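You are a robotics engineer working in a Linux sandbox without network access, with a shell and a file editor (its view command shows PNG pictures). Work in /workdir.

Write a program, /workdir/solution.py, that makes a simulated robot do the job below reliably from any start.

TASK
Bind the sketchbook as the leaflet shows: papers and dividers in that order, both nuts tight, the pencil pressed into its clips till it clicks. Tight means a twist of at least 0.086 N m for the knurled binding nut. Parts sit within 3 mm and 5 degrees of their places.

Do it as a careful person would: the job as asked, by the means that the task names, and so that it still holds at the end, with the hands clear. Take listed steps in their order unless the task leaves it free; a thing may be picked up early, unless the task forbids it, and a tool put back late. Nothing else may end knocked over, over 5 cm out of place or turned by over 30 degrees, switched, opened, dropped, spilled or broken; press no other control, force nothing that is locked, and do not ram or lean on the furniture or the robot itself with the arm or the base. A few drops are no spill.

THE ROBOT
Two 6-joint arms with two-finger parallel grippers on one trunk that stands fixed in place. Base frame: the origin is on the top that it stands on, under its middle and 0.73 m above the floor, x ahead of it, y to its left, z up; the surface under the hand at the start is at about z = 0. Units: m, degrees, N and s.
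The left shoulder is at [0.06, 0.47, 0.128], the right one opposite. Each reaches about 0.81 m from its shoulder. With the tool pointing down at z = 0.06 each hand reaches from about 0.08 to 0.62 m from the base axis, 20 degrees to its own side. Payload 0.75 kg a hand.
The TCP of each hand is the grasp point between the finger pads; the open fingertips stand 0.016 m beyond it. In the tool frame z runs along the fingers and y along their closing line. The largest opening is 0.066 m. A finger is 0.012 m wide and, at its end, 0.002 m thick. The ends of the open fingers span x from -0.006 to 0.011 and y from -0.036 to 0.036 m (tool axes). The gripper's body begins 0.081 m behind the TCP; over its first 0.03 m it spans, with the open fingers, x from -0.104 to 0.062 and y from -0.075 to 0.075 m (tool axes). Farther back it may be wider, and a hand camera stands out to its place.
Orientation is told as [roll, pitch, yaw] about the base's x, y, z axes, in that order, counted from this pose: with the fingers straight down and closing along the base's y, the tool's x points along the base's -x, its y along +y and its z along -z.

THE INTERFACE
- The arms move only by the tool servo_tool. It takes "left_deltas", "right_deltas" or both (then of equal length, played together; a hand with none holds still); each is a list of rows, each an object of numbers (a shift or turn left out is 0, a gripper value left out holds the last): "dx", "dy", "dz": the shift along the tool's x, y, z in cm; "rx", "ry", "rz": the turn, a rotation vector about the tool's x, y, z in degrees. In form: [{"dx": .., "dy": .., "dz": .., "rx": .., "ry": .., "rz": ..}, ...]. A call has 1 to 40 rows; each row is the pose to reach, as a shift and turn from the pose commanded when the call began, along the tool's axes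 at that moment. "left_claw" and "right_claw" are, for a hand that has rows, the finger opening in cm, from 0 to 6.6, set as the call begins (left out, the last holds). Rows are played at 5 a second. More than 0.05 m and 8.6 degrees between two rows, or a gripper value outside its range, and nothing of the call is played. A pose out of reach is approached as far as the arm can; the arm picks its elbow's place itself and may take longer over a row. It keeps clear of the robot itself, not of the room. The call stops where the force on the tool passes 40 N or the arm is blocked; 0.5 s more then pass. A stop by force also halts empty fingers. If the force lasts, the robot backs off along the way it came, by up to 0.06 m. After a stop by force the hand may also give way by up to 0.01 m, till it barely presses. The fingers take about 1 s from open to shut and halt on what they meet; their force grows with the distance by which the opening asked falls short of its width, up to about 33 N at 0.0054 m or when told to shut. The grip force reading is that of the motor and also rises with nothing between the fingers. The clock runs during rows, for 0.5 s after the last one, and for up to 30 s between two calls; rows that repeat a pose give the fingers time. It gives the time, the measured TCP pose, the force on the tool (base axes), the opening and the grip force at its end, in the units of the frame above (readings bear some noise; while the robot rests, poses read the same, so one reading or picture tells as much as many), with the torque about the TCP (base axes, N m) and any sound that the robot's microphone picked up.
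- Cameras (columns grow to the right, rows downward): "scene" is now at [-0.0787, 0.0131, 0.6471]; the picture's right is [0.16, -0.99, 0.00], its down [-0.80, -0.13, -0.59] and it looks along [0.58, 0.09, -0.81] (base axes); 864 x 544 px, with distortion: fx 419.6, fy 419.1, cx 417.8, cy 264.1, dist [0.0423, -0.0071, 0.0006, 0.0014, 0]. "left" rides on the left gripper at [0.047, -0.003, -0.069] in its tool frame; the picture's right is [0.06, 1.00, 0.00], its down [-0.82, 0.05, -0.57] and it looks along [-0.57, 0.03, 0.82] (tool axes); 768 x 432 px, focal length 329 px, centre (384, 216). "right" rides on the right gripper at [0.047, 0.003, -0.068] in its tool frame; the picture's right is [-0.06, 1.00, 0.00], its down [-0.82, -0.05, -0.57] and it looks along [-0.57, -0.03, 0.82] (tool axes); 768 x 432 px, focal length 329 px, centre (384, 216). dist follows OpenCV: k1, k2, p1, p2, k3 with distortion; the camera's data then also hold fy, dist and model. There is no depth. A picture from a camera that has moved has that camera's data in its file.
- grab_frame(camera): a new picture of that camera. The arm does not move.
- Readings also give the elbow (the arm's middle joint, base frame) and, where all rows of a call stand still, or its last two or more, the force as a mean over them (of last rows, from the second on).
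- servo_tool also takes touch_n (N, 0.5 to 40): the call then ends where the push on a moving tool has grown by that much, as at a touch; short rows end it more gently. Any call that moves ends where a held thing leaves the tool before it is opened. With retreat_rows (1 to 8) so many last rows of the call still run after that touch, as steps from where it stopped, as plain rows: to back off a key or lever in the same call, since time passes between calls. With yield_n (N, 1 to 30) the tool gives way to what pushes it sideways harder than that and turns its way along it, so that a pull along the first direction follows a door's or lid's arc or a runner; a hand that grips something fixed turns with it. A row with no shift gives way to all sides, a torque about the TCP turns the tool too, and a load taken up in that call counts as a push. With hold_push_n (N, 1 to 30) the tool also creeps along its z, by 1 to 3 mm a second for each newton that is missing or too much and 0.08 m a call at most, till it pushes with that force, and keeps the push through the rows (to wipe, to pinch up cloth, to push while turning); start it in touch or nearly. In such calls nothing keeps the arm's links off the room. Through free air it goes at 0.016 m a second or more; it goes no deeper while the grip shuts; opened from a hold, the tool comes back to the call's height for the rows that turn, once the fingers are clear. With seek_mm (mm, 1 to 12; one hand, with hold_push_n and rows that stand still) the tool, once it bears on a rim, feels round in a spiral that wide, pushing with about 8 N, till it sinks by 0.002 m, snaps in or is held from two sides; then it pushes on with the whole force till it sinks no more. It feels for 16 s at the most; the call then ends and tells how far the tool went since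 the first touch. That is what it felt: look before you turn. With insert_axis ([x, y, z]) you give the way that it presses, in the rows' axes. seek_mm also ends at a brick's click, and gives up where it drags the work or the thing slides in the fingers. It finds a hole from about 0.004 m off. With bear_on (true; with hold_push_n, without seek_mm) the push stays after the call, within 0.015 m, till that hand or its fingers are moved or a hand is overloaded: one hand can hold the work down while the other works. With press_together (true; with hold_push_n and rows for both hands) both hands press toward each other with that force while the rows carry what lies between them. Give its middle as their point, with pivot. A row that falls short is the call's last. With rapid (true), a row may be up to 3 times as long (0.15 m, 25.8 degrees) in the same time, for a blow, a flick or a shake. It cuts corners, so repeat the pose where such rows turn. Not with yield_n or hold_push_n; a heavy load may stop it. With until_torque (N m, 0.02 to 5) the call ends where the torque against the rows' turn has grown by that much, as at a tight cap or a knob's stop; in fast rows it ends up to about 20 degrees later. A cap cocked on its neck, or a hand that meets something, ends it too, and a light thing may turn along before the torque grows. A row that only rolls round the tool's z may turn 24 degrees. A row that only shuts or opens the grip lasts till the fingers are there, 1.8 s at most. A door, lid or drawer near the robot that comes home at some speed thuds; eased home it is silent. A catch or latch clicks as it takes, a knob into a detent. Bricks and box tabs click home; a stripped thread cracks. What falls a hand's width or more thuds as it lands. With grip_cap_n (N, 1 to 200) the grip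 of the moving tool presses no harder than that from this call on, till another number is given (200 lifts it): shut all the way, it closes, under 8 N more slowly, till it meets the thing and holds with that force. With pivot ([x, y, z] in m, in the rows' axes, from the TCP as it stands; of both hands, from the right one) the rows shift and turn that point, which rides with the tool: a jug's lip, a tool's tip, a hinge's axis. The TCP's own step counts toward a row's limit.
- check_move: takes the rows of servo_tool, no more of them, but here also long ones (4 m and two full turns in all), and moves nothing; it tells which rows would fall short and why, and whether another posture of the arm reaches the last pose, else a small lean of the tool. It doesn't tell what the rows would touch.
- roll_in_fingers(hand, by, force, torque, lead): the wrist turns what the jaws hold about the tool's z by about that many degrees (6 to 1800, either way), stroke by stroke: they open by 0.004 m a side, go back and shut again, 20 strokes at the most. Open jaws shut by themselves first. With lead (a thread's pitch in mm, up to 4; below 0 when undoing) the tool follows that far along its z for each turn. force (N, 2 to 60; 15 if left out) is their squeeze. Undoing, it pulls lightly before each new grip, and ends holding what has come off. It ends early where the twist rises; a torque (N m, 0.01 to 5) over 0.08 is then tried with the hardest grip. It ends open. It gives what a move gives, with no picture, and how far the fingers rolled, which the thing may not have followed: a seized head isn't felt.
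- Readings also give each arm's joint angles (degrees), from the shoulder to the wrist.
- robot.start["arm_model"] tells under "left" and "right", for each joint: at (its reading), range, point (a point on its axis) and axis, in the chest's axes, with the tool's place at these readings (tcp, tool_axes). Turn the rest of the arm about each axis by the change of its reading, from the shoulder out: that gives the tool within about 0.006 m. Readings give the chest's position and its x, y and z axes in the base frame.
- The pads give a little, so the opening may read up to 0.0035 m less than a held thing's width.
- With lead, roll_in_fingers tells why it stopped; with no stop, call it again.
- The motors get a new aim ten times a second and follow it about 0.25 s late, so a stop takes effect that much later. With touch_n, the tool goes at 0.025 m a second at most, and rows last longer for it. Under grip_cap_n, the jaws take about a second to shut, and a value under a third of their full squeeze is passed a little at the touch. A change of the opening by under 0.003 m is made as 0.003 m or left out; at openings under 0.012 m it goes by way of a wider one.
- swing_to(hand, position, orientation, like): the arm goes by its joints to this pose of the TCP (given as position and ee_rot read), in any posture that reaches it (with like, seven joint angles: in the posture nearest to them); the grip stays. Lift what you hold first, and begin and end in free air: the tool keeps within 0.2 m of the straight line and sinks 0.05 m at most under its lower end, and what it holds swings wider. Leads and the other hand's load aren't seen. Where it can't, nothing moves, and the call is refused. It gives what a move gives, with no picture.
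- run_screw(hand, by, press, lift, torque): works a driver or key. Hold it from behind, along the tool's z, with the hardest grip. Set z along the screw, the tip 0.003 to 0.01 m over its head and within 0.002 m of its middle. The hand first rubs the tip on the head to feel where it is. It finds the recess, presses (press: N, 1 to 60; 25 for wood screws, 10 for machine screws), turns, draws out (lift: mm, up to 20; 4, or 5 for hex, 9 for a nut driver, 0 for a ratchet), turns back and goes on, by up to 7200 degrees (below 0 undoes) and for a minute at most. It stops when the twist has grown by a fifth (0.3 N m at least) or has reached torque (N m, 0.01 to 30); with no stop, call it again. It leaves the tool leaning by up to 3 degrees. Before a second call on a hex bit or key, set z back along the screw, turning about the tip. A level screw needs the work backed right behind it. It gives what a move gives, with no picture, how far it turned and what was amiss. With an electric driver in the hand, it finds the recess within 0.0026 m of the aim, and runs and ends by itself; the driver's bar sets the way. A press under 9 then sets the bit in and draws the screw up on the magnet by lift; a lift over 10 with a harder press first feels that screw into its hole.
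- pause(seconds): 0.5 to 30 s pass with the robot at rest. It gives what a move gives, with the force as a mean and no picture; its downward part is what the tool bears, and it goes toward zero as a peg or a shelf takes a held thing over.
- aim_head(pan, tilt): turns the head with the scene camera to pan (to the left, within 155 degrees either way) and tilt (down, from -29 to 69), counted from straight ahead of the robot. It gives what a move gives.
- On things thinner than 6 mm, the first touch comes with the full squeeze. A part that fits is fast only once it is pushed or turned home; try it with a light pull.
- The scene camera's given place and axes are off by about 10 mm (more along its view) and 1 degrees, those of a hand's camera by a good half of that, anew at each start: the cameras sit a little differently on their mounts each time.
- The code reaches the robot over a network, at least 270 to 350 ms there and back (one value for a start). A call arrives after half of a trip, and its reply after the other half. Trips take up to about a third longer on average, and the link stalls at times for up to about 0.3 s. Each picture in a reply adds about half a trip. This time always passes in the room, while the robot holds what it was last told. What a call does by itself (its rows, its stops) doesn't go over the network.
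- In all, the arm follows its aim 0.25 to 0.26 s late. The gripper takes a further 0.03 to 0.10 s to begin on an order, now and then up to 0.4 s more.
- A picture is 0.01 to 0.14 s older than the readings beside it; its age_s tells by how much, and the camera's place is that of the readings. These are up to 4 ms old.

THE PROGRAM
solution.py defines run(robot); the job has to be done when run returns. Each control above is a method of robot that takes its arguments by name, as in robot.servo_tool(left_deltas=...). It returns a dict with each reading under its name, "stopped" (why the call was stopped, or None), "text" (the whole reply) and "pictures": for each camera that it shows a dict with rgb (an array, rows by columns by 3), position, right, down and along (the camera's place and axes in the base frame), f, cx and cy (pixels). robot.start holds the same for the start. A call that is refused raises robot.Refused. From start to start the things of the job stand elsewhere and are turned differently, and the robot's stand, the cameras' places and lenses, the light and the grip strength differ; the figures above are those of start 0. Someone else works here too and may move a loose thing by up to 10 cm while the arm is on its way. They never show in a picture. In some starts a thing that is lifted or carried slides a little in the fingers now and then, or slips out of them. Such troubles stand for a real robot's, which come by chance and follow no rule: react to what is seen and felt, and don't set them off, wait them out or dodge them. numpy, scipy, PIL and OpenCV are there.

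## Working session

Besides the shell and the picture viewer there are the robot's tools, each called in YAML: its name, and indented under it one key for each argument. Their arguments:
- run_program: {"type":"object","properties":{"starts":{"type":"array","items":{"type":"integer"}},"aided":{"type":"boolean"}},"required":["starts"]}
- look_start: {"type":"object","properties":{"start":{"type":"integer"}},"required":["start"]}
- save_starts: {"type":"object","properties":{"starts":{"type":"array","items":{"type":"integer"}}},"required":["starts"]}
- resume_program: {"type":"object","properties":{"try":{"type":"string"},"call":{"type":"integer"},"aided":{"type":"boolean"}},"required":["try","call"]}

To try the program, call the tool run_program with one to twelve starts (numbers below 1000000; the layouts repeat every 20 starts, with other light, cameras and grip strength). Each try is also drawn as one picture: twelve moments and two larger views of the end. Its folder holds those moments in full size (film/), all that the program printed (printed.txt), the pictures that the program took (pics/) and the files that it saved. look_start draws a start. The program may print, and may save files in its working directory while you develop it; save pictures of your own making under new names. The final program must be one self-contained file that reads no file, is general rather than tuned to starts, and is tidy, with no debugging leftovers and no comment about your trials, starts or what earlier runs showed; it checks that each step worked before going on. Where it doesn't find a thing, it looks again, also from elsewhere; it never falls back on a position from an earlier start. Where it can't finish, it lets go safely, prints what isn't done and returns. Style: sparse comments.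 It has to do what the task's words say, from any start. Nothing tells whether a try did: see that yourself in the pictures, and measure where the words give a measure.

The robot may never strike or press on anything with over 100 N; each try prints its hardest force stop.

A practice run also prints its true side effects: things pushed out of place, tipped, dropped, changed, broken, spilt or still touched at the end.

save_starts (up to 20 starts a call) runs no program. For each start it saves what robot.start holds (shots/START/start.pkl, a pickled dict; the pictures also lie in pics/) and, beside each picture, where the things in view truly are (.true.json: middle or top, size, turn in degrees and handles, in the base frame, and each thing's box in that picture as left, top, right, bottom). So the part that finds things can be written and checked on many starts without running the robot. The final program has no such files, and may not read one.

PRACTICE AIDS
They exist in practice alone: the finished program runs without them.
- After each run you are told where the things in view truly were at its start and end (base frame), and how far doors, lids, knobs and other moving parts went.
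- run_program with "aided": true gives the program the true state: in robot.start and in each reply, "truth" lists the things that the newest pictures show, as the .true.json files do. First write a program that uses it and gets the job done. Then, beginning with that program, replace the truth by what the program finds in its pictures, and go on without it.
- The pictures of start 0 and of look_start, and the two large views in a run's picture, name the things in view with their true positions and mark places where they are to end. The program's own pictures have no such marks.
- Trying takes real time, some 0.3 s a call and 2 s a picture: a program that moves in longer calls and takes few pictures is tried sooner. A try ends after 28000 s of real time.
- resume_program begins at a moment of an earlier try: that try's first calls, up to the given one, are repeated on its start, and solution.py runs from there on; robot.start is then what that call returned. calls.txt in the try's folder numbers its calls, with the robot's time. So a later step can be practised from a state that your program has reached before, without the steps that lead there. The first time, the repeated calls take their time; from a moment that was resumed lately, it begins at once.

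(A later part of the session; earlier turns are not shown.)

run_program:
  starts: [72,75,76,77,78,81,85,89,90,93,94,99]

```text
start 72: the program ran to its end; ended at 1426 s after 669 calls; force stops 0; side effects: none; picture: runs/051_start72/film.png
truly, at the start (base frame, m): back cover middle [0.342, -0.022, 0.025], turned 148.0 degrees; white paper block middle [0.351, 0.281, 0.03], turned -87.0 degrees; red divider card middle [0.318, -0.321, 0.027], turned -72.0 degrees; brown paper block middle [0.438, 0.286, 0.03], turned -87.0 degrees; yellow divider card middle [0.235, -0.347, 0.027], turned -72.0 degrees; black paper block middle [0.264, 0.276, 0.03], turned -87.0 degrees; front cover middle [0.401, -0.296, 0.033], turned -72.0 degrees; walnut spine strip middle [0.281, -0.203, 0.028], turned 18.0 degrees; knurled binding nut middle [0.183, 0.137, 0.007], turned 34.0 degrees; knurled binding nut middle [0.314, 0.153, 0.025], turned -87.0 degrees; orange pocket pencil middle [0.419, 0.159, 0.029], turned 3.0 degrees; cover parts board middle [0.315, -0.292, 0.016], turned -72.0 degrees; paper parts board middle [0.359, 0.251, 0.016], turned -87.0 degrees; leaflet middle [0.619, -0.01, 0.133], turned -90.0 degrees
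truly, at the end (base frame, m): back cover middle [0.217, 0.036, 0.025], turned -93.0 degrees; white paper block middle [0.217, 0.036, 0.008], turned -93.0 degrees; red divider card middle [0.217, 0.032, 0.013], turned -93.0 degrees; brown paper block middle [0.217, 0.037, 0.018], turned -93.0 degrees; yellow divider card middle [0.217, 0.033, 0.023], turned -93.0 degrees; black paper block middle [0.217, 0.037, 0.028], turned -93.0 degrees; front cover middle [0.217, 0.037, 0.038], turned -93.0 degrees; walnut spine strip middle [0.237, 0.035, 0.038], turned 87.0 degrees; knurled binding nut middle [0.24, 0.09, 0.046], turned -154.0 degrees; knurled binding nut middle [0.234, -0.02, 0.046], turned 35.0 degrees; orange pocket pencil middle [0.202, 0.037, 0.042], turned -93.0 degrees; cover parts board middle [0.315, -0.292, 0.016], turned -72.0 degrees; paper parts board middle [0.359, 0.251, 0.016], turned -87.0 degrees
the left nut took a twist of 0.32 N m
the right nut took a twist of 0.22 N m
the left nut took a twist of 0.24 N m
the right nut took a twist of 0.32 N m
the sketchbook is bound

start 75: the program ran to its end; ended at 1969 s after 947 calls; force stops 0; side effects: none; picture: runs/051_start75/film.png
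truly, at the start (base frame, m): back cover middle [0.311, 0.02, 0.025], turned -65.0 degrees; white paper block middle [0.332, 0.297, 0.03], turned -95.0 degrees; red divider card middle [0.327, -0.242, 0.027], turned -93.0 degrees; brown paper block middle [0.419, 0.29, 0.03], turned -95.0 degrees; yellow divider card middle [0.24, -0.237, 0.027], turned -93.0 degrees; black paper block middle [0.245, 0.304, 0.03], turned -95.0 degrees; front cover middle [0.414, -0.247, 0.033], turned -93.0 degrees; walnut spine strip middle [0.335, -0.118, 0.028], turned -3.0 degrees; knurled binding nut middle [0.223, 0.181, 0.025], turned -95.0 degrees; knurled binding nut middle [0.402, 0.106, 0.007], turned -139.0 degrees; orange pocket pencil middle [0.383, 0.168, 0.029], turned -5.0 degrees; cover parts board middle [0.335, -0.213, 0.016], turned -93.0 degrees; paper parts board middle [0.336, 0.267, 0.016], turned -95.0 degrees; leaflet middle [0.605, 0.059, 0.133], turned -87.0 degrees
truly, at the end (base frame, m): back cover middle [0.25, 0.038, 0.025], turned -83.0 degrees; white paper block middle [0.25, 0.038, 0.008], turned -82.0 degrees; red divider card middle [0.251, 0.034, 0.013], turned -82.0 degrees; brown paper block middle [0.25, 0.038, 0.018], turned -82.0 degrees; yellow divider card middle [0.251, 0.034, 0.023], turned -82.0 degrees; black paper block middle [0.25, 0.038, 0.028], turned -82.0 degrees; front cover middle [0.25, 0.037, 0.038], turned -82.0 degrees; walnut spine strip middle [0.27, 0.04, 0.038], turned 98.0 degrees; knurled binding nut middle [0.263, 0.095, 0.046], turned 59.0 degrees; knurled binding nut middle [0.277, -0.014, 0.046], turned -76.0 degrees; orange pocket pencil middle [0.236, 0.035, 0.042], turned -82.0 degrees; paper parts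 board middle [0.336, 0.267, 0.016], turned -95.0 degrees; cover parts board middle [0.335, -0.213, 0.016], turned -93.0 degrees
fitting the right nut: the nut does not go onto its post
running the left nut down: the nut is not between the fingers
tightening the left nut: the fingers did not pass round the book
the left nut took a twist of 0.32 N m
the right nut took a twist of 0.23 N m
the left nut took a twist of 0.29 N m
the right nut took a twist of 0.36 N m
the sketchbook is bound

start 76: the program ran to its end; ended at 1372 s after 627 calls; force stops 0; side effects: none; picture: runs/051_start76/film.png
truly, at the start (base frame, m): back cover middle [0.317, -0.005, 0.025], turned -49.0 degrees; white paper block middle [0.31, 0.292, 0.03], turned -68.0 degrees; red divider card middle [0.34, -0.268, 0.027], turned -83.0 degrees; brown paper block middle [0.39, 0.325, 0.03], turned -68.0 degrees; yellow divider card middle [0.253, -0.278, 0.027], turned -83.0 degrees; black paper block middle [0.23, 0.259, 0.03], turned -68.0 degrees; front cover middle [0.426, -0.258, 0.033], turned -83.0 degrees; walnut spine strip middle [0.326, -0.145, 0.028], turned 7.0 degrees; knurled binding nut middle [0.224, 0.132, 0.007], turned 80.0 degrees; knurled binding nut middle [0.317, 0.16, 0.025], turned -68.0 degrees; orange pocket pencil middle [0.414, 0.2, 0.029], turned 22.0 degrees; cover parts board middle [0.342, -0.238, 0.016], turned -83.0 degrees; paper parts board middle [0.327, 0.267, 0.016], turned -68.0 degrees; leaflet middle [0.619, -0.01, 0.133], turned -90.0 degrees
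truly, at the end (base frame, m): back cover middle [0.206, 0.005, 0.025], turned -95.0 degrees; white paper block middle [0.206, 0.005, 0.008], turned -95.0 degrees; red divider card middle [0.205, 0.001, 0.013], turned -95.0 degrees; brown paper block middle [0.206, 0.005, 0.018], turned -96.0 degrees; yellow divider card middle [0.205, 0.001, 0.023], turned -95.0 degrees; black paper block middle [0.206, 0.005, 0.028], turned -95.0 degrees; front cover middle [0.206, 0.005, 0.038], turned -95.0 degrees; walnut spine strip middle [0.225, 0.003, 0.038], turned 85.0 degrees; knurled binding nut middle [0.231, 0.058, 0.046], turned 127.0 degrees; knurled binding nut middle [0.22, -0.052, 0.046], turned 25.0 degrees; orange pocket pencil middle [0.191, 0.006, 0.042], turned -95.0 degrees; paper parts board middle [0.327, 0.267, 0.016], turned -68.0 degrees; cover parts board middle [0.342, -0.238, 0.016], turned -83.0 degrees
the left nut took a twist of 0.26 N m
the right nut took a twist of 0.28 N m
the left nut took a twist of 0.25 N m
the right nut took a twist of 0.32 N m
the sketchbook is bound

start 77: the program ran to its end; ended at 690 s after 336 calls; force stops 0; side effects: none; picture: runs/051_start77/film.png
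truly, at the start (base frame, m): back cover middle [0.337, 0.077, 0.025], turned -14.0 degrees; white paper block middle [0.351, 0.359, 0.03], turned -93.0 degrees; red divider card middle [0.299, -0.205, 0.027], turned -87.0 degrees; brown paper block middle [0.437, 0.353, 0.03], turned -93.0 degrees; yellow divider card middle [0.212, -0.21, 0.027], turned -87.0 degrees; black paper block middle [0.264, 0.364, 0.03], turned -93.0 degrees; front cover middle [0.386, -0.201, 0.033], turned -87.0 degrees; walnut spine strip middle [0.294, -0.081, 0.028], turned 3.0 degrees; knurled binding nut middle [0.154, 0.232, 0.007], turned 129.0 degrees; knurled binding nut middle [0.299, 0.236, 0.025], turned -93.0 degrees; orange pocket pencil middle [0.404, 0.23, 0.029], turned -3.0 degrees; cover parts board middle [0.304, -0.176, 0.016], turned -87.0 degrees; paper parts board middle [0.355, 0.328, 0.016], turned -93.0 degrees; leaflet middle [0.619, 0.09, 0.133], turned -90.0 degrees
truly, at the end (base frame, m): back cover middle [0.224, 0.018, 0.025], turned -89.0 degrees; white paper block middle [0.225, 0.017, 0.008], turned -89.0 degrees; red divider card middle [0.224, 0.015, 0.013], turned -89.0 degrees; brown paper block middle [0.225, 0.018, 0.018], turned -89.0 degrees; yellow divider card middle [0.225, 0.014, 0.023], turned -89.0 degrees; black paper block middle [0.225, 0.018, 0.028], turned -90.0 degrees; front cover middle [0.349, -0.156, 0.032], turned -90.0 degrees; walnut spine strip middle [0.293, -0.088, 0.028], turned 7.0 degrees; knurled binding nut middle [0.154, 0.232, 0.007], turned 129.0 degrees; knurled binding nut middle [0.299, 0.236, 0.025], turned -93.0 degrees; orange pocket pencil middle [0.404, 0.23, 0.029], turned -3.0 degrees; paper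 parts board middle [0.355, 0.328, 0.016], turned -93.0 degrees; cover parts board middle [0.305, -0.184, 0.016], turned -85.0 degrees
stacking the front cover: the right arm was stopped: stopped in row 10 (right hand): the held thing left the tool; the commanded pose is now the measured one
stacking the front cover: the right arm was stopped: stopped in row 5 (right hand): the held thing left the tool; the commanded pose is now the measured one
stacking the front cover: the book is not where it was
stacking the front cover: the book is not where it was
stacking the front cover: the book is not where it was
not done: stacking the front cover, stacking the spine strip, fitting the left nut, fitting the right nut, running the left nut down, running the right nut down, tightening the left nut, tightening the right nut, retightening the left nut, retightening the right nut, clipping the pencil in

start 78: the program ran to its end; ended at 1534 s after 674 calls; force stops 0; side effects: none; picture: runs/051_start78/film.png
truly, at the start (base frame, m): back cover middle [0.286, 0.023, 0.025], turned 136.0 degrees; white paper block middle [0.312, 0.353, 0.03], turned -93.0 degrees; red divider card middle [0.266, -0.265, 0.027], turned -86.0 degrees; brown paper block middle [0.398, 0.349, 0.03], turned -93.0 degrees; yellow divider card middle [0.179, -0.27, 0.027], turned -86.0 degrees; black paper block middle [0.225, 0.357, 0.03], turned -93.0 degrees; front cover middle [0.353, -0.26, 0.033], turned -86.0 degrees; walnut spine strip middle [0.259, -0.141, 0.028], turned 4.0 degrees; knurled binding nut middle [0.146, 0.186, 0.007], turned 160.0 degrees; knurled binding nut middle [0.469, 0.366, 0.007], turned -67.0 degrees; orange pocket pencil middle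 [0.366, 0.225, 0.029], turned -3.0 degrees; cover parts board middle [0.27, -0.235, 0.016], turned -86.0 degrees; leaflet middle [0.569, 0.04, 0.133], turned -90.0 degrees; paper parts board middle [0.316, 0.323, 0.016], turned -93.0 degrees
truly, at the end (base frame, m): back cover middle [0.224, 0.035, 0.025], turned -89.0 degrees; white paper block middle [0.223, 0.035, 0.008], turned -89.0 degrees; red divider card middle [0.224, 0.03, 0.013], turned -89.0 degrees; brown paper block middle [0.224, 0.035, 0.018], turned -90.0 degrees; yellow divider card middle [0.224, 0.031, 0.023], turned -89.0 degrees; black paper block middle [0.224, 0.036, 0.028], turned -89.0 degrees; front cover middle [0.224, 0.035, 0.038], turned -89.0 degrees; walnut spine strip middle [0.243, 0.035, 0.038], turned 91.0 degrees; knurled binding nut middle [0.243, 0.09, 0.046], turned 7.0 degrees; knurled binding nut middle [0.244, -0.02, 0.046], turned 142.0 degrees; orange pocket pencil middle [0.209, 0.035, 0.042], turned -89.0 degrees; paper parts board middle [0.315, 0.322, 0.016], turned -93.0 degrees; cover parts board middle [0.27, -0.235, 0.016], turned -86.0 degrees
the left nut took a twist of 0.26 N m
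the right nut took a twist of 0.26 N m
the left nut took a twist of 0.26 N m
the right nut took a twist of 0.29 N m
the sketchbook is bound

start 81: the program ran to its end; ended at 1570 s after 710 calls; force stops 0; side effects: none; picture: runs/051_start81/film.png
truly, at the start (base frame, m): back cover middle [0.324, 0.071, 0.025], turned -86.0 degrees; white paper block middle [0.342, 0.359, 0.03], turned -92.0 degrees; red divider card middle [0.361, -0.192, 0.027], turned -87.0 degrees; brown paper block middle [0.429, 0.355, 0.03], turned -92.0 degrees; yellow divider card middle [0.274, -0.197, 0.027], turned -87.0 degrees; black paper block middle [0.255, 0.362, 0.03], turned -92.0 degrees; front cover middle [0.448, -0.189, 0.033], turned -87.0 degrees; walnut spine strip middle [0.356, -0.069, 0.028], turned 3.0 degrees; knurled binding nut middle [0.238, 0.238, 0.025], turned -92.0 degrees; knurled binding nut middle [0.426, 0.195, 0.009], turned 52.0 degrees; orange pocket pencil middle [0.398, 0.231, 0.029], turned -2.0 degrees; cover parts board middle [0.366, -0.163, 0.016], turned -87.0 degrees; paper parts board middle [0.347, 0.329, 0.016], turned -92.0 degrees; leaflet middle [0.619, 0.09, 0.133], turned -90.0 degrees
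truly, at the end (base frame, m): back cover middle [0.206, 0.058, 0.025], turned -84.0 degrees; white paper block middle [0.206, 0.058, 0.008], turned -84.0 degrees; red divider card middle [0.207, 0.054, 0.013], turned -84.0 degrees; brown paper block middle [0.206, 0.058, 0.018], turned -84.0 degrees; yellow divider card middle [0.207, 0.054, 0.023], turned -84.0 degrees; black paper block middle [0.206, 0.058, 0.028], turned -84.0 degrees; front cover middle [0.206, 0.058, 0.038], turned -84.0 degrees; walnut spine strip middle [0.225, 0.06, 0.038], turned 96.0 degrees; knurled binding nut middle [0.22, 0.115, 0.046], turned 81.0 degrees; knurled binding nut middle [0.232, 0.005, 0.046], turned -31.0 degrees; orange pocket pencil middle [0.191, 0.056, 0.042], turned -84.0 degrees; paper parts board middle [0.347, 0.329, 0.016], turned -92.0 degrees; cover parts board middle [0.366, -0.163, 0.016], turned -87.0 degrees
the left nut took a twist of 0.31 N m
the right nut took a twist of 0.28 N m
the left nut took a twist of 0.23 N m
the right nut took a twist of 0.37 N m
the sketchbook is bound

start 85: the program ran to its end; ended at 1386 s after 624 calls; force stops 0; side effects: none; picture: runs/051_start85/film.png
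truly, at the start (base frame, m): back cover middle [0.348, 0.095, 0.025], turned -100.0 degrees; white paper block middle [0.344, 0.371, 0.03], turned -84.0 degrees; red divider card middle [0.35, -0.213, 0.027], turned -88.0 degrees; brown paper block middle [0.431, 0.38, 0.03], turned -84.0 degrees; yellow divider card middle [0.263, -0.215, 0.027], turned -88.0 degrees; black paper block middle [0.258, 0.362, 0.03], turned -84.0 degrees; front cover middle [0.437, -0.211, 0.033], turned -88.0 degrees; walnut spine strip middle [0.348, -0.089, 0.028], turned 2.0 degrees; knurled binding nut middle [0.214, 0.24, 0.007], turned -95.0 degrees; knurled binding nut middle [0.314, 0.242, 0.025], turned -84.0 degrees; orange pocket pencil middle [0.418, 0.253, 0.029], turned 6.0 degrees; cover parts board middle [0.355, -0.183, 0.016], turned -88.0 degrees; paper parts board middle [0.354, 0.342, 0.016], turned -84.0 degrees; leaflet middle [0.619, 0.09, 0.133], turned -90.0 degrees
truly, at the end (base frame, m): back cover middle [0.217, 0.067, 0.025], turned -91.0 degrees; white paper block middle [0.217, 0.067, 0.008], turned -91.0 degrees; red divider card middle [0.217, 0.062, 0.013], turned -91.0 degrees; brown paper block middle [0.217, 0.067, 0.018], turned -91.0 degrees; yellow divider card middle [0.217, 0.062, 0.023], turned -91.0 degrees; black paper block middle [0.217, 0.067, 0.028], turned -91.0 degrees; front cover middle [0.217, 0.067, 0.038], turned -91.0 degrees; walnut spine strip middle [0.236, 0.066, 0.038], turned 89.0 degrees; knurled binding nut middle [0.238, 0.121, 0.046], turned -2.0 degrees; knurled binding nut middle [0.235, 0.011, 0.046], turned 17.0 degrees; orange pocket pencil middle [0.202, 0.067, 0.042], turned -91.0 degrees; paper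 parts board middle [0.354, 0.341, 0.016], turned -84.0 degrees; cover parts board middle [0.355, -0.184, 0.016], turned -88.0 degrees
the left nut took a twist of 0.33 N m
the right nut took a twist of 0.18 N m
the left nut took a twist of 0.24 N m
the right nut took a twist of 0.24 N m
the sketchbook is bound

start 89: the program ran to its end; ended at 1488 s after 683 calls; force stops 0; side effects: none; picture: runs/051_start89/film.png
truly, at the start (base frame, m): back cover middle [0.282, 0.041, 0.025], turned -79.0 degrees; white paper block middle [0.312, 0.334, 0.03], turned -89.0 degrees; red divider card middle [0.272, -0.239, 0.027], turned -84.0 degrees; brown paper block middle [0.399, 0.336, 0.03], turned -89.0 degrees; yellow divider card middle [0.185, -0.248, 0.027], turned -84.0 degrees; black paper block middle [0.225, 0.332, 0.03], turned -89.0 degrees; front cover middle [0.359, -0.231, 0.033], turned -84.0 degrees; walnut spine strip middle [0.261, -0.116, 0.028], turned 6.0 degrees; knurled binding nut middle [0.134, 0.185, 0.007], turned -110.0 degrees; knurled binding nut middle [0.257, 0.185, 0.025], turned -158.0 degrees; orange pocket pencil middle [0.376, 0.21, 0.029], turned 1.0 degrees; cover parts board middle [0.275, -0.21, 0.016], turned -84.0 degrees; leaflet middle [0.569, 0.04, 0.133], turned -90.0 degrees; paper parts board middle [0.319, 0.304, 0.016], turned -89.0 degrees
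truly, at the end (base frame, m): back cover middle [0.206, 0.031, 0.025], turned -90.0 degrees; white paper block middle [0.206, 0.031, 0.008], turned -90.0 degrees; red divider card middle [0.206, 0.027, 0.013], turned -90.0 degrees; brown paper block middle [0.206, 0.031, 0.018], turned -90.0 degrees; yellow divider card middle [0.206, 0.027, 0.023], turned -90.0 degrees; black paper block middle [0.206, 0.031, 0.028], turned -90.0 degrees; front cover middle [0.206, 0.031, 0.038], turned -90.0 degrees; walnut spine strip middle [0.225, 0.031, 0.038], turned 90.0 degrees; knurled binding nut middle [0.225, -0.024, 0.046], turned 109.0 degrees; knurled binding nut middle [0.225, 0.086, 0.046], turned 79.0 degrees; orange pocket pencil middle [0.191, 0.031, 0.042], turned -90.0 degrees; paper parts board middle [0.319, 0.304, 0.016], turned -89.0 degrees; cover parts board middle [0.275, -0.21, 0.016], turned -84.0 degrees
fitting the left nut: the nut is not where it was
the left nut took a twist of 0.21 N m
the right nut took a twist of 0.20 N m
the left nut took a twist of 0.17 N m
the right nut took a twist of 0.28 N m
the sketchbook is bound

start 90: the program ran to its end; ended at 1809 s after 807 calls; force stops 1, the hardest at 40 N; side effects: none; picture: runs/051_start90/film.png
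truly, at the start (base frame, m): back cover middle [0.283, 0.085, 0.025], turned -55.0 degrees; white paper block middle [0.301, 0.351, 0.03], turned -93.0 degrees; red divider card middle [0.277, -0.212, 0.027], turned -63.0 degrees; brown paper block middle [0.388, 0.346, 0.03], turned -93.0 degrees; yellow divider card middle [0.2, -0.251, 0.027], turned -63.0 degrees; black paper block middle [0.214, 0.356, 0.03], turned -93.0 degrees; front cover middle [0.356, -0.173, 0.033], turned -63.0 degrees; walnut spine strip middle [0.222, -0.1, 0.028], turned 27.0 degrees; knurled binding nut middle [0.102, 0.231, 0.007], turned -128.0 degrees; knurled binding nut middle [0.247, 0.197, 0.01], turned 87.0 degrees; orange pocket pencil middle [0.355, 0.223, 0.029], turned -3.0 degrees; cover parts board middle [0.27, -0.183, 0.016], turned -63.0 degrees; leaflet middle [0.568, 0.092, 0.133], turned -90.0 degrees; paper parts board middle [0.305, 0.321, 0.016], turned -93.0 degrees
truly, at the end (base frame, m): back cover middle [0.219, 0.044, 0.025], turned -90.0 degrees; white paper block middle [0.218, 0.044, 0.008], turned -90.0 degrees; red divider card middle [0.219, 0.04, 0.013], turned -89.0 degrees; brown paper block middle [0.219, 0.044, 0.018], turned -89.0 degrees; yellow divider card middle [0.219, 0.04, 0.023], turned -89.0 degrees; black paper block middle [0.219, 0.044, 0.028], turned -90.0 degrees; front cover middle [0.219, 0.045, 0.038], turned -89.0 degrees; walnut spine strip middle [0.238, 0.045, 0.038], turned 91.0 degrees; knurled binding nut middle [0.239, -0.011, 0.046], turned 7.0 degrees; knurled binding nut middle [0.238, 0.099, 0.046], turned 38.0 degrees; orange pocket pencil middle [0.204, 0.045, 0.042], turned -90.0 degrees; paper parts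 board middle [0.305, 0.321, 0.016], turned -93.0 degrees; cover parts board middle [0.27, -0.183, 0.016], turned -63.0 degrees
laying out the back cover: the left arm was stopped: stopped in row 6 (left hand): the held thing left the tool; the commanded pose is now the measured one
fitting the right nut: the left arm was stopped: stopped in row 23 (left hand): the force on the tool passed its limit at 40 N (the readings are from after the stop); the commanded pose is now the measured one
the left nut took a twist of 0.26 N m
the right nut took a twist of 0.17 N m
the left nut took a twist of 0.15 N m
the right nut took a twist of 0.29 N m
the sketchbook is bound

start 93: the program ran to its end; ended at 1415 s after 638 calls; force stops 0; side effects: none; picture: runs/051_start93/film.png
truly, at the start (base frame, m): back cover middle [0.29, 0.049, 0.025], turned -97.0 degrees; white paper block middle [0.305, 0.31, 0.03], turned -95.0 degrees; red divider card middle [0.29, -0.224, 0.027], turned -99.0 degrees; brown paper block middle [0.391, 0.303, 0.03], turned -95.0 degrees; yellow divider card middle [0.204, -0.21, 0.027], turned -99.0 degrees; black paper block middle [0.218, 0.318, 0.03], turned -95.0 degrees; front cover middle [0.376, -0.239, 0.033], turned -99.0 degrees; walnut spine strip middle [0.311, -0.102, 0.028], turned -9.0 degrees; knurled binding nut middle [0.168, 0.205, 0.025], turned 107.0 degrees; knurled binding nut middle [0.25, 0.189, 0.025], turned -95.0 degrees; orange pocket pencil middle [0.354, 0.18, 0.029], turned -5.0 degrees; cover parts board middle [0.301, -0.196, 0.016], turned -99.0 degrees; paper parts board middle [0.308, 0.28, 0.016], turned -95.0 degrees; leaflet middle [0.569, 0.04, 0.133], turned -90.0 degrees
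truly, at the end (base frame, m): back cover middle [0.217, 0.06, 0.025], turned -92.0 degrees; white paper block middle [0.217, 0.06, 0.008], turned -92.0 degrees; red divider card middle [0.217, 0.056, 0.013], turned -92.0 degrees; brown paper block middle [0.217, 0.06, 0.018], turned -92.0 degrees; yellow divider card middle [0.217, 0.056, 0.023], turned -92.0 degrees; black paper block middle [0.217, 0.06, 0.028], turned -92.0 degrees; front cover middle [0.217, 0.06, 0.038], turned -92.0 degrees; walnut spine strip middle [0.236, 0.059, 0.038], turned 88.0 degrees; knurled binding nut middle [0.234, 0.004, 0.046], turned -132.0 degrees; knurled binding nut middle [0.239, 0.114, 0.046], turned 70.0 degrees; orange pocket pencil middle [0.202, 0.061, 0.042], turned -93.0 degrees; paper parts board middle [0.308, 0.28, 0.016], turned -95.0 degrees; cover parts board middle [0.301, -0.196, 0.016], turned -99.0 degrees
the left nut took a twist of 0.28 N m
the right nut took a twist of 0.24 N m
the left nut took a twist of 0.27 N m
the right nut took a twist of 0.31 N m
the sketchbook is bound

start 94: the program ran to its end; ended at 1608 s after 706 calls; force stops 0; side effects: none; picture: runs/051_start94/film.png
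truly, at the start (base frame, m): back cover middle [0.325, 0.061, 0.025], turned 177.0 degrees; white paper block middle [0.351, 0.387, 0.03], turned -90.0 degrees; red divider card middle [0.317, -0.2, 0.027], turned -85.0 degrees; brown paper block middle [0.438, 0.387, 0.03], turned -90.0 degrees; yellow divider card middle [0.23, -0.207, 0.027], turned -85.0 degrees; black paper block middle [0.264, 0.388, 0.03], turned -90.0 degrees; front cover middle [0.404, -0.194, 0.033], turned -85.0 degrees; walnut spine strip middle [0.308, -0.076, 0.028], turned 5.0 degrees; knurled binding nut middle [0.192, 0.228, 0.007], turned -164.0 degrees; knurled binding nut middle [0.509, 0.332, 0.007], turned 78.0 degrees; orange pocket pencil middle [0.412, 0.262, 0.029], turned 0.0 degrees; cover parts board middle [0.321, -0.171, 0.016], turned -85.0 degrees; paper parts board middle [0.357, 0.357, 0.016], turned -90.0 degrees; leaflet middle [0.615, 0.069, 0.133], turned -90.0 degrees
truly, at the end (base frame, m): back cover middle [0.205, 0.052, 0.025], turned -88.0 degrees; white paper block middle [0.205, 0.053, 0.008], turned -88.0 degrees; red divider card middle [0.205, 0.048, 0.013], turned -88.0 degrees; brown paper block middle [0.205, 0.053, 0.018], turned -88.0 degrees; yellow divider card middle [0.205, 0.049, 0.023], turned -88.0 degrees; black paper block middle [0.205, 0.053, 0.028], turned -88.0 degrees; front cover middle [0.205, 0.052, 0.038], turned -88.0 degrees; walnut spine strip middle [0.225, 0.052, 0.038], turned 92.0 degrees; knurled binding nut middle [0.223, 0.108, 0.046], turned -20.0 degrees; knurled binding nut middle [0.226, -0.002, 0.046], turned -88.0 degrees; orange pocket pencil middle [0.19, 0.052, 0.042], turned -88.0 degrees; paper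 parts board middle [0.357, 0.357, 0.016], turned -90.0 degrees; cover parts board middle [0.321, -0.171, 0.016], turned -85.0 degrees
the left nut took a twist of 0.34 N m
the right nut took a twist of 0.17 N m
the left nut took a twist of 0.20 N m
the right nut took a twist of 0.31 N m
the sketchbook is bound

start 99: the program ran to its end; ended at 1627 s after 719 calls; force stops 0; side effects: none; picture: runs/051_start99/film.png
truly, at the start (base frame, m): back cover middle [0.259, -0.005, 0.025], turned -45.0 degrees; white paper block middle [0.303, 0.284, 0.03], turned -87.0 degrees; red divider card middle [0.284, -0.288, 0.027], turned -86.0 degrees; brown paper block middle [0.39, 0.289, 0.03], turned -87.0 degrees; yellow divider card middle [0.198, -0.294, 0.027], turned -86.0 degrees; black paper block middle [0.216, 0.279, 0.03], turned -87.0 degrees; front cover middle [0.371, -0.283, 0.033], turned -86.0 degrees; walnut spine strip middle [0.276, -0.164, 0.028], turned 4.0 degrees; knurled binding nut middle [0.105, 0.128, 0.007], turned -120.0 degrees; knurled binding nut middle [0.44, 0.133, 0.009], turned -151.0 degrees; orange pocket pencil middle [0.371, 0.163, 0.029], turned 3.0 degrees; leaflet middle [0.569, -0.01, 0.133], turned -90.0 degrees; cover parts board middle [0.288, -0.259, 0.016], turned -86.0 degrees; paper parts board middle [0.311, 0.254, 0.016], turned -87.0 degrees
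truly, at the end (base frame, m): back cover middle [0.228, 0.028, 0.025], turned -89.0 degrees; white paper block middle [0.228, 0.028, 0.008], turned -89.0 degrees; red divider card middle [0.228, 0.024, 0.013], turned -89.0 degrees; brown paper block middle [0.228, 0.028, 0.018], turned -89.0 degrees; yellow divider card middle [0.228, 0.024, 0.023], turned -89.0 degrees; black paper block middle [0.228, 0.028, 0.028], turned -89.0 degrees; front cover middle [0.228, 0.028, 0.038], turned -89.0 degrees; walnut spine strip middle [0.247, 0.028, 0.038], turned 91.0 degrees; knurled binding nut middle [0.246, 0.083, 0.046], turned 34.0 degrees; knurled binding nut middle [0.248, -0.027, 0.046], turned 111.0 degrees; orange pocket pencil middle [0.213, 0.027, 0.042], turned -89.0 degrees; cover parts board middle [0.288, -0.259, 0.016], turned -86.0 degrees; paper parts board middle [0.308, 0.257, 0.016], turned -87.0 degrees
the left nut took a twist of 0.34 N m
the right nut took a twist of 0.20 N m
the left nut took a twist of 0.25 N m
the right nut took a twist of 0.28 N m
the sketchbook is bound
```

```bash
cd /workdir; cmp solution.py dev/final_051.py; ls runs/051_start77 runs/051_start77/pics | tail -50; tail -110 runs/051_start77/calls.txt | grep -v servo_tool | cut -c1-120
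```

```text
237_left.json
237_left.png
239_left.json
239_left.png
248_left.json
248_left.png
251_right.json
251_right.png
253_right.json
253_right.png
273_right.json
273_right.png
277_scene.json
277_scene.png
280_left.json
280_left.png
282_left.json
282_left.png
298_left.json
298_left.png
302_scene.json
302_scene.png
304_right.json
304_right.png
306_right.json
306_right.png
325_right.json
325_right.png
329_scene.json
329_scene.png
332_left.json
332_left.png
334_left.json
334_left.png
344_right.json
344_right.png
348_scene.json
348_scene.png
351_left.json
351_left.png
353_left.json
353_left.png
363_right.json
363_right.png
367_scene.json
367_scene.png
370_left.json
370_left.png
372_left.json
372_left.png
228 444.1 s swing_to
231 449.0 s swing_to
233 453.2 s grab_frame
236 465.3 s aim_head
237 465.6 s grab_frame
240 474.3 s grab_frame
242 476.7 s grab_frame
257 504.9 s grab_frame
260 513.5 s aim_head
261 513.9 s grab_frame
263 520.6 s grab_frame
265 523.3 s grab_frame
278 549.1 s swing_to
281 554.0 s swing_to
283 557.6 s grab_frame
286 566.8 s aim_head
287 567.1 s grab_frame
290 575.6 s grab_frame
292 578.4 s grab_frame
301 600.2 s grab_frame
304 612.3 s aim_head
305 612.6 s grab_frame
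308 621.2 s grab_frame
310 624.2 s grab_frame
319 646.0 s grab_frame
322 658.2 s aim_head
323 658.5 s grab_frame
326 667.3 s grab_frame
328 670.4 s grab_frame
```

View /workdir/runs/051_start77/film.png

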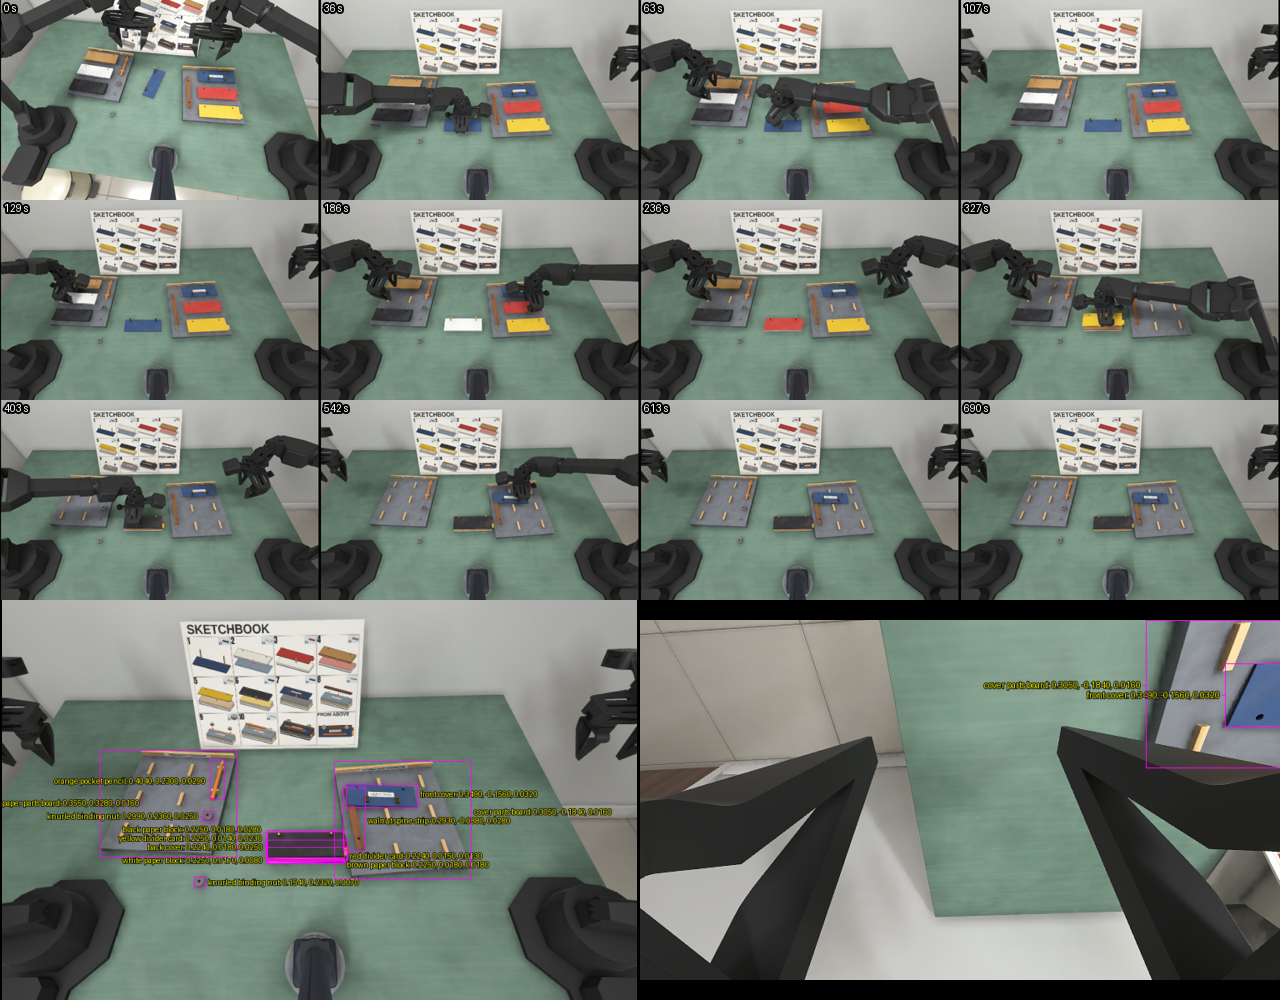

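```bash
cd /workdir && cmp solution.py dev/final_051.py && echo same && wc solution.py && ls runs | tail -15 && for s in 77 90 75 89; do echo "== $s"; cat runs/051_start$s/printed.txt; done
```

```text
same
 1870 11716 90275 solution.py
048_start73
049_start70
050_start70
051_start72
051_start75
051_start76
051_start77
051_start78
051_start81
051_start85
051_start89
051_start90
051_start93
051_start94
051_start99
== 77
stacking the front cover: the right arm was stopped: stopped in row 10 (right hand): the held thing left the tool; the commanded pose is now the measured one
stacking the front cover: the right arm was stopped: stopped in row 5 (right hand): the held thing left the tool; the commanded pose is now the measured one
stacking the front cover: the book is not where it was
stacking the front cover: the book is not where it was
stacking the front cover: the book is not where it was
not done: stacking the front cover, stacking the spine strip, fitting the left nut, fitting the right nut, running the left nut down, running the right nut down, tightening the left nut, tightening the right nut, retightening the left nut, retightening the right nut, clipping the pencil in
== 90
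laying out the back cover: the left arm was stopped: stopped in row 6 (left hand): the held thing left the tool; the commanded pose is now the measured one
fitting the right nut: the left arm was stopped: stopped in row 23 (left hand): the force on the tool passed its limit at 40 N (the readings are from after the stop); the commanded pose is now the measured one
the left nut took a twist of 0.26 N m
the right nut took a twist of 0.17 N m
the left nut took a twist of 0.15 N m
the right nut took a twist of 0.29 N m
the sketchbook is bound
== 75
fitting the right nut: the nut does not go onto its post
running the left nut down: the nut is not between the fingers
tightening the left nut: the fingers did not pass round the book
the left nut took a twist of 0.32 N m
the right nut took a twist of 0.23 N m
the left nut took a twist of 0.29 N m
the right nut took a twist of 0.36 N m
the sketchbook is bound
== 89
fitting the left nut: the nut is not where it was
the left nut took a twist of 0.21 N m
the right nut took a twist of 0.20 N m
the left nut took a twist of 0.17 N m
the right nut took a twist of 0.28 N m
the sketchbook is bound
```

```bash
cd /workdir && cat src/e_job.py
```

```text
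BENCH = flat([0.22, 0.025, 0], -90 * DEG)
# Where both arms reach all of the book: the lowest and highest x and y of its middle.
BENCH_LIMITS = np.array([[0.135, 0.018], [0.225, 0.062]])
CRUISE = 0.085
LEAFLET_SLOPE = np.tan(27 * DEG)
# The front of the gripper's body and of its camera, in the tool frame.
BODY = np.array([[x, y, -81] for x in np.linspace(-104, 62, 5) for y in np.linspace(-75, 75, 5)] + [[64, 0, -57]]) * MM


def grasp(T, flip, along, depth):
    """The tool's pose for a grip across a thing's long edges, with the fingertips depth below its underside."""
    return turned(T, flip) @ hand_down([along, 0, TIP - depth], 0)


class Bench:
    """The two arms, what the scene camera shows, and the book."""

    def __init__(self, robot):
        self.robot = robot
        self.arms = []
        self.arms += [Arm(robot, side, self.arms) for side in ('left', 'right')]
        self.left, self.right = self.arms
        self.book, self.place = Book(), BENCH
        self.scene, self.scene_shift, self.leaflet = None, np.zeros(3), None

    def other(self, arm):
        return self.arms[arm is self.left]

    def nearer(self, point):
        return self.arms[int(point[1] < 0)]

    def travel(self, arm, goal, height=CRUISE):
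        """Goes up, across and down, once the other arm is out of the way."""
        other = self.other(arm)
        if abs(other.tool[1, 3] - goal[1, 3]) < 0.3 or other.tool[1, 3] * other.sign < 0.2:
            self.park(other, 0.33 if goal[1, 3] * other.sign < 0.06 else 0.5)
        self.cross(arm, goal, height)

    def cross(self, arm, goal, height=CRUISE):
        way = [raised(T, height) for T in (arm.tool, goal) if T[2, 3] < height - 3 * MM]
        arm.move(*way, goal)
        if norm(arm.miss(goal)[:3]) > 7 * MM and goal[2, 3] > 0.07:
            log('RESYNC', arm.side, arm.miss(goal) * U6)  #D
            arm.swing(arm.solve(goal))

    def park(self, arm, out=0.5):
        self.cross(arm, hand_down([0.3, out * arm.sign, 0.22 if out > 0.4 else 0.15], -(out < 0.4) * arm.sign * 90 * DEG))

    def fits(self, arm, tool, leaflet):
        """Whether the arm reaches this pose with its gripper's body clear of the leaflet and the book."""
        body = apply(tool, BODY)
        return ((body[:, 0] - LEAFLET_SLOPE * body[:, 2]).max() < leaflet
                and not (self.book.covers(body, 25 * MM) & (body[:, 2] < 62 * MM)).any() and arm.solve(tool) is not None)

    def let_go(self):
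        """Puts back what a hand still carries and takes both hands up and clear."""
        for arm in self.arms:
            if arm.source is not None and arm.opening > 3 * MM:
                with suppress(Trouble):
                    self.cross(arm, shifted(arm.source, EZ * 10 * MM))
                    arm.move(arm.source, pace=0.005)
            with suppress(Trouble):
                arm.release(arm.opening + 12 * MM)
        for arm in sorted(self.arms, key=lambda arm: arm.tool[2, 3]):
            for _ in range(2):
                with suppress(Trouble, self.robot.Refused):
                    arm.move(raised(backed(arm.tool, 0.03), 0.1), pace=0.015)
                    arm.grip(OPEN)
                    arm.resync()
                    break

    def survey(self):
        for arm in self.arms:
            self.park(arm)
        self.robot.aim_head(pan=0, tilt=55)
        pic = self.robot.grab_frame(camera='scene')['pictures']['scene']
        self.scene = View(pic, shifted(given_pose(pic), self.scene_shift))
        white, _, grid = self.scene.plan(self.scene.likeness('white'), np.array([0.5, 0, 0]), (0.12, 0.1), 2 * MM)
        self.leaflet = grid[0, np.argmax(white.mean(0) > 0.4), 0]
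        log('leaflet', self.leaflet * 1e3)  #D
        keep('scene', self.scene)  #D

    def spot(self, leaf, z, back=False):
        """Finds a leaf in the scene picture; the back cover differs from the front one by having no label."""
        def allowed(places):
            blue = sample(cv2.blur(self.scene.likeness('blue'), (3, 3)), self.scene.pixel(places))
            label = 1 if leaf.colour != 'blue' or leaf.width < WIDTH else blue if back else 1 - 0.7 * blue
            label = label * np.where(places[..., 0] > self.leaflet + 10 * MM, 0.4, 1)
            for arm in self.arms:
                label = label * (np.linalg.norm((places - arm.points[0])[..., :2], axis=-1) > 0.16)
            return label if leaf.name == self.book.top.name else label * (1 - 0.35 * self.book.covers(places))
        score, top = find_bar(self.scene, leaf.colour, (LENGTH, leaf.width), np.array([0.3, 0, z + leaf.thick]),
                              (0.24, 0.52), np.arange(-180, 0, 4) * DEG, 2.5 * MM, allowed)
        log('spot', leaf.name, score, top[:3, 3] * 1e3, yaw_of(top) / DEG)  #D
        check(score > 0.25, f'the {leaf.name} is not in sight')
        return shifted(top, -EZ * leaf.thick)

    def spot_book(self):
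        face, seat = self.book.face()
        pose = self.spot(face, seat[2, 3], len(self.book.leaves) == 1)
        about = self.book.pose is not None and abs(wrap(yaw_of(pose) - yaw_of(self.book.pose))) > np.pi / 2
        return turned(pose, about) @ inv(seat)

    def free_place(self, vacated):
        """The place for the book that has bare table round it and is the handiest for both arms."""
        res, wish = 2.5 * MM, BENCH[:3, 3]
        table, _, grid = self.scene.plan(self.scene.likeness('table'), wish, (0.2, 0.25), res)
        bare = cv2.morphologyEx(((table > 0.3) | vacated(grid)).astype(np.uint8), cv2.MORPH_CLOSE, np.ones((4, 4)))
        room = cv2.erode(bare, np.ones((int((LENGTH + 16 * MM) / res), int(WIDTH / res))))
        room = (cv2.distanceTransform(room, cv2.DIST_L2, 3) - cv2.distanceTransform(1 - room, cv2.DIST_L2, 3)) * res
        outside = ((grid[..., :2] < BENCH_LIMITS[0]) | (grid[..., :2] > BENCH_LIMITS[1])).any(-1)
        cost = np.linalg.norm(grid - wish, axis=2) + 4 * np.maximum(0, 30 * MM - room) + outside
        k = np.unravel_index(np.argmin(cost), cost.shape)
        log('free', grid[k] * 1e3, room[k] * 1e3)  #D
        return frame(grid[k], BENCH[:3, :3])

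    def see_book(self, arm, learn=None, view=None, least=0.3):
        """Updates the book's pose from a hand picture; learn is as for Arm.learn, if the arm is to learn from it."""
        book, view = self.book, view or arm.look()
        face, seat = book.face()
        score, guess = find_leaf(view, face, book.pose @ seat, 0.05, 12)
        ways = [guess, turned(guess)][:1 + (len(book.leaves) == 1)]
        room = spread(10, 1.5, 0.6, 4) if learn is None else spread(10, 10, 4, 4)
        found = max((book.fit(view, T @ inv(seat), room) for T in ways),
                    key=lambda f: sum(book.find_posts(view, f.pose, 3 * MM)[0]))
        keep('book', view, T=found.pose, n=len(book.leaves), nuts=dict(book.nuts))  #D
        log('book', score, found.share, gap(book.pose, found.pose) * U6, arm.errors[:6] / DEG)  #D
        check(score > least and found.share > least + 0.1, 'the book is not where it was')
        if learn is not None:
            arm.learn(view, found, 0, learn)
        book.pose = level(found.pose, 0)
        return view

    def visit_book(self, arm):
        """Looks at the book from above, and searches for it if it has been moved; gives the arm that saw it."""
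        for last in (False, True):
            for visitor in (arm, self.other(arm)):
                goal = grasp(self.book.pose, visitor is self.right, -0.055, -self.book.height - 0.06)
                if all(visitor.solve(goal @ frame(-EX * ahead)) is not None for ahead in (0, 0.06)):
                    break
            self.travel(visitor, goal)
            visitor.grip(OPEN)
            try:
                self.see_book(visitor)
                return visitor
            except Trouble:
                if last:
                    raise
            self.survey()
            self.book.pose = self.spot_book()

    def see_posts(self, view, between):
        """Updates the book's pose from its posts, so that it is most exact at the top of these."""
        book = self.book
        scores, guess = book.find_posts(view, book.pose)
        found = book.fit_posts(view, guess, spread(10, 0.7, 0.4, 4))
        log('  posts', scores, found.share, gap(book.pose, found.pose) * U6)  #D
        keep('posts', view, T=found.pose, n=len(book.leaves))  #D
        check(max(scores[k] for k in between) > 0.25, 'the posts are not where they were')
        top, pose = POSTS[between].mean(0) + EZ * POST_TOP, level(found.pose, 0)
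        book.pose = shifted(pose, apply(found.pose, top) - apply(pose, top))

    def wake(self):
        for arm in self.arms:
            arm.swing(arm.solve(hand_down([0.3, 0.5 * arm.sign, 0.22], 0)))
            for yaw in (40, -40, 0):
                if arm.find_fingers():
                    break
                arm.move(hand_down([0.3, 0.3 * arm.sign, 0.22], yaw * DEG))

    def place_book(self):
        """Moves the book to where both arms can work on it, with the spine away from the robot."""
        book = self.book
        self.survey()
        book.pose = seen = self.spot_book()
        arm = self.nearer(seen[:3, 3])

        def best_flip(*poses):
            def cost(flip):
                qs = [arm.solve(raised(grasp(T, flip, 0, 0), CRUISE)) for T in poses]
                return np.inf if any(q is None for q in qs) else sum(abs(q[5]) for q in qs) + np.ptp([q[5] for q in qs])
            return min((0, 1), key=cost)
        self.travel(arm, grasp(seen, best_flip(seen), -0.02, -0.075))
        self.see_book(arm, False)
        flip = best_flip(book.pose, BENCH)
        for along, height in ((-0.02, 0.06), (0, 0.015)):
            self.cross(arm, grasp(book.pose, flip, along, -height), 0 if height < 0.05 else 0.07)
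            self.see_book(arm, True)
        shift = np.clip(book.pose[:3, 3] - seen[:3, 3], -0.03, 0.03)
        self.scene.pose = shifted(self.scene.pose, shift)
        self.place = self.free_place(lambda pts: np.all(np.abs(apply(inv(seen), pts - shift)[..., :2]) < [0.088, 0.036], -1))
        self.carry_book(arm, flip, 0.04)

    def carry_book(self, arm, flip, lift):
        start, end = (grasp(T, flip, 0, 0) for T in (self.book.pose, self.place))
        arm.land(shifted(start, -EZ * 0.5 * MM))
        arm.seize(WIDTH, 20, 'back cover')
        arm.move(shifted(start, EZ * lift), shifted(end, EZ * lift), shifted(end, EZ * 6 * MM), pace=0.02)
        arm.move(shifted(end, -EZ * MM), pace=0.005)
        arm.release(OPEN)
        self.book.pose = self.place
        arm.move(raised(end, CRUISE))

    def square_book(self, arm, turn=15 * DEG):
        """Looks at the book, and puts it back if it has strayed or turned too far. Loose leaves are hardly lifted."""
        book, visitor = self.book, self.visit_book(arm)
        strayed = gap(self.place, book.pose)
        if abs(strayed[5]) > turn or np.abs(strayed[:2]).max() > 22 * MM:
            log('SQUARE', strayed * U6)  #D
            self.cross(visitor, grasp(book.pose, visitor is self.right, 0, -max(book.height, 0.04) - 0.02))
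            first = book.pose
            self.see_book(visitor)
            check(norm(gap(first, book.pose)[:3]) < 8 * MM, 'the book is not where it was')
            self.carry_book(visitor, visitor is self.right, 0.007 if book.bare and len(book.leaves) > 1 else 0.03)
            self.visit_book(arm)

    def calibrate(self, arm):
        for k, (along, yaw, height) in enumerate([(-0.05, 0, 0.1), (-0.02, 35, 0.065), (-0.02, -35, 0.065), (0, 0, 0.065)]):
            goal = self.book.pose @ flat([0, 0, 0], yaw * DEG) @ grasp(np.eye(4), arm is self.right, along, -height)
            if arm.solve(goal) is not None:
                self.travel(arm, goal, 0.07)
                self.see_book(arm, k > 0)

    def set_up(self):
        """Places the book and brings both arms and the scene camera to agree on where it is."""
        self.place_book()
        self.calibrate(self.right)
        seen = self.book.pose
        self.calibrate(self.left)
        change = gap(seen, self.book.pose)
        log('arms differ', change * U6)  #D
        check(norm(change[:3]) < 0.04 and abs(change[5]) < 7 * DEG, 'the book was moved')
        self.right.base = self.book.pose @ inv(seen) @ self.right.base
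        self.place = frame(self.book.pose[:3, 3], BENCH[:3, :3])
        self.survey()
        shift = self.book.pose[:3, 3] - self.spot_book()[:3, 3]
        log('scene shift', shift * 1e3)  #D
        check(norm(shift) < 0.06, 'the book was moved')
        self.scene_shift = self.scene_shift + shift
        self.scene.pose = shifted(self.scene.pose, shift)
        self.leaflet += shift[0]
```

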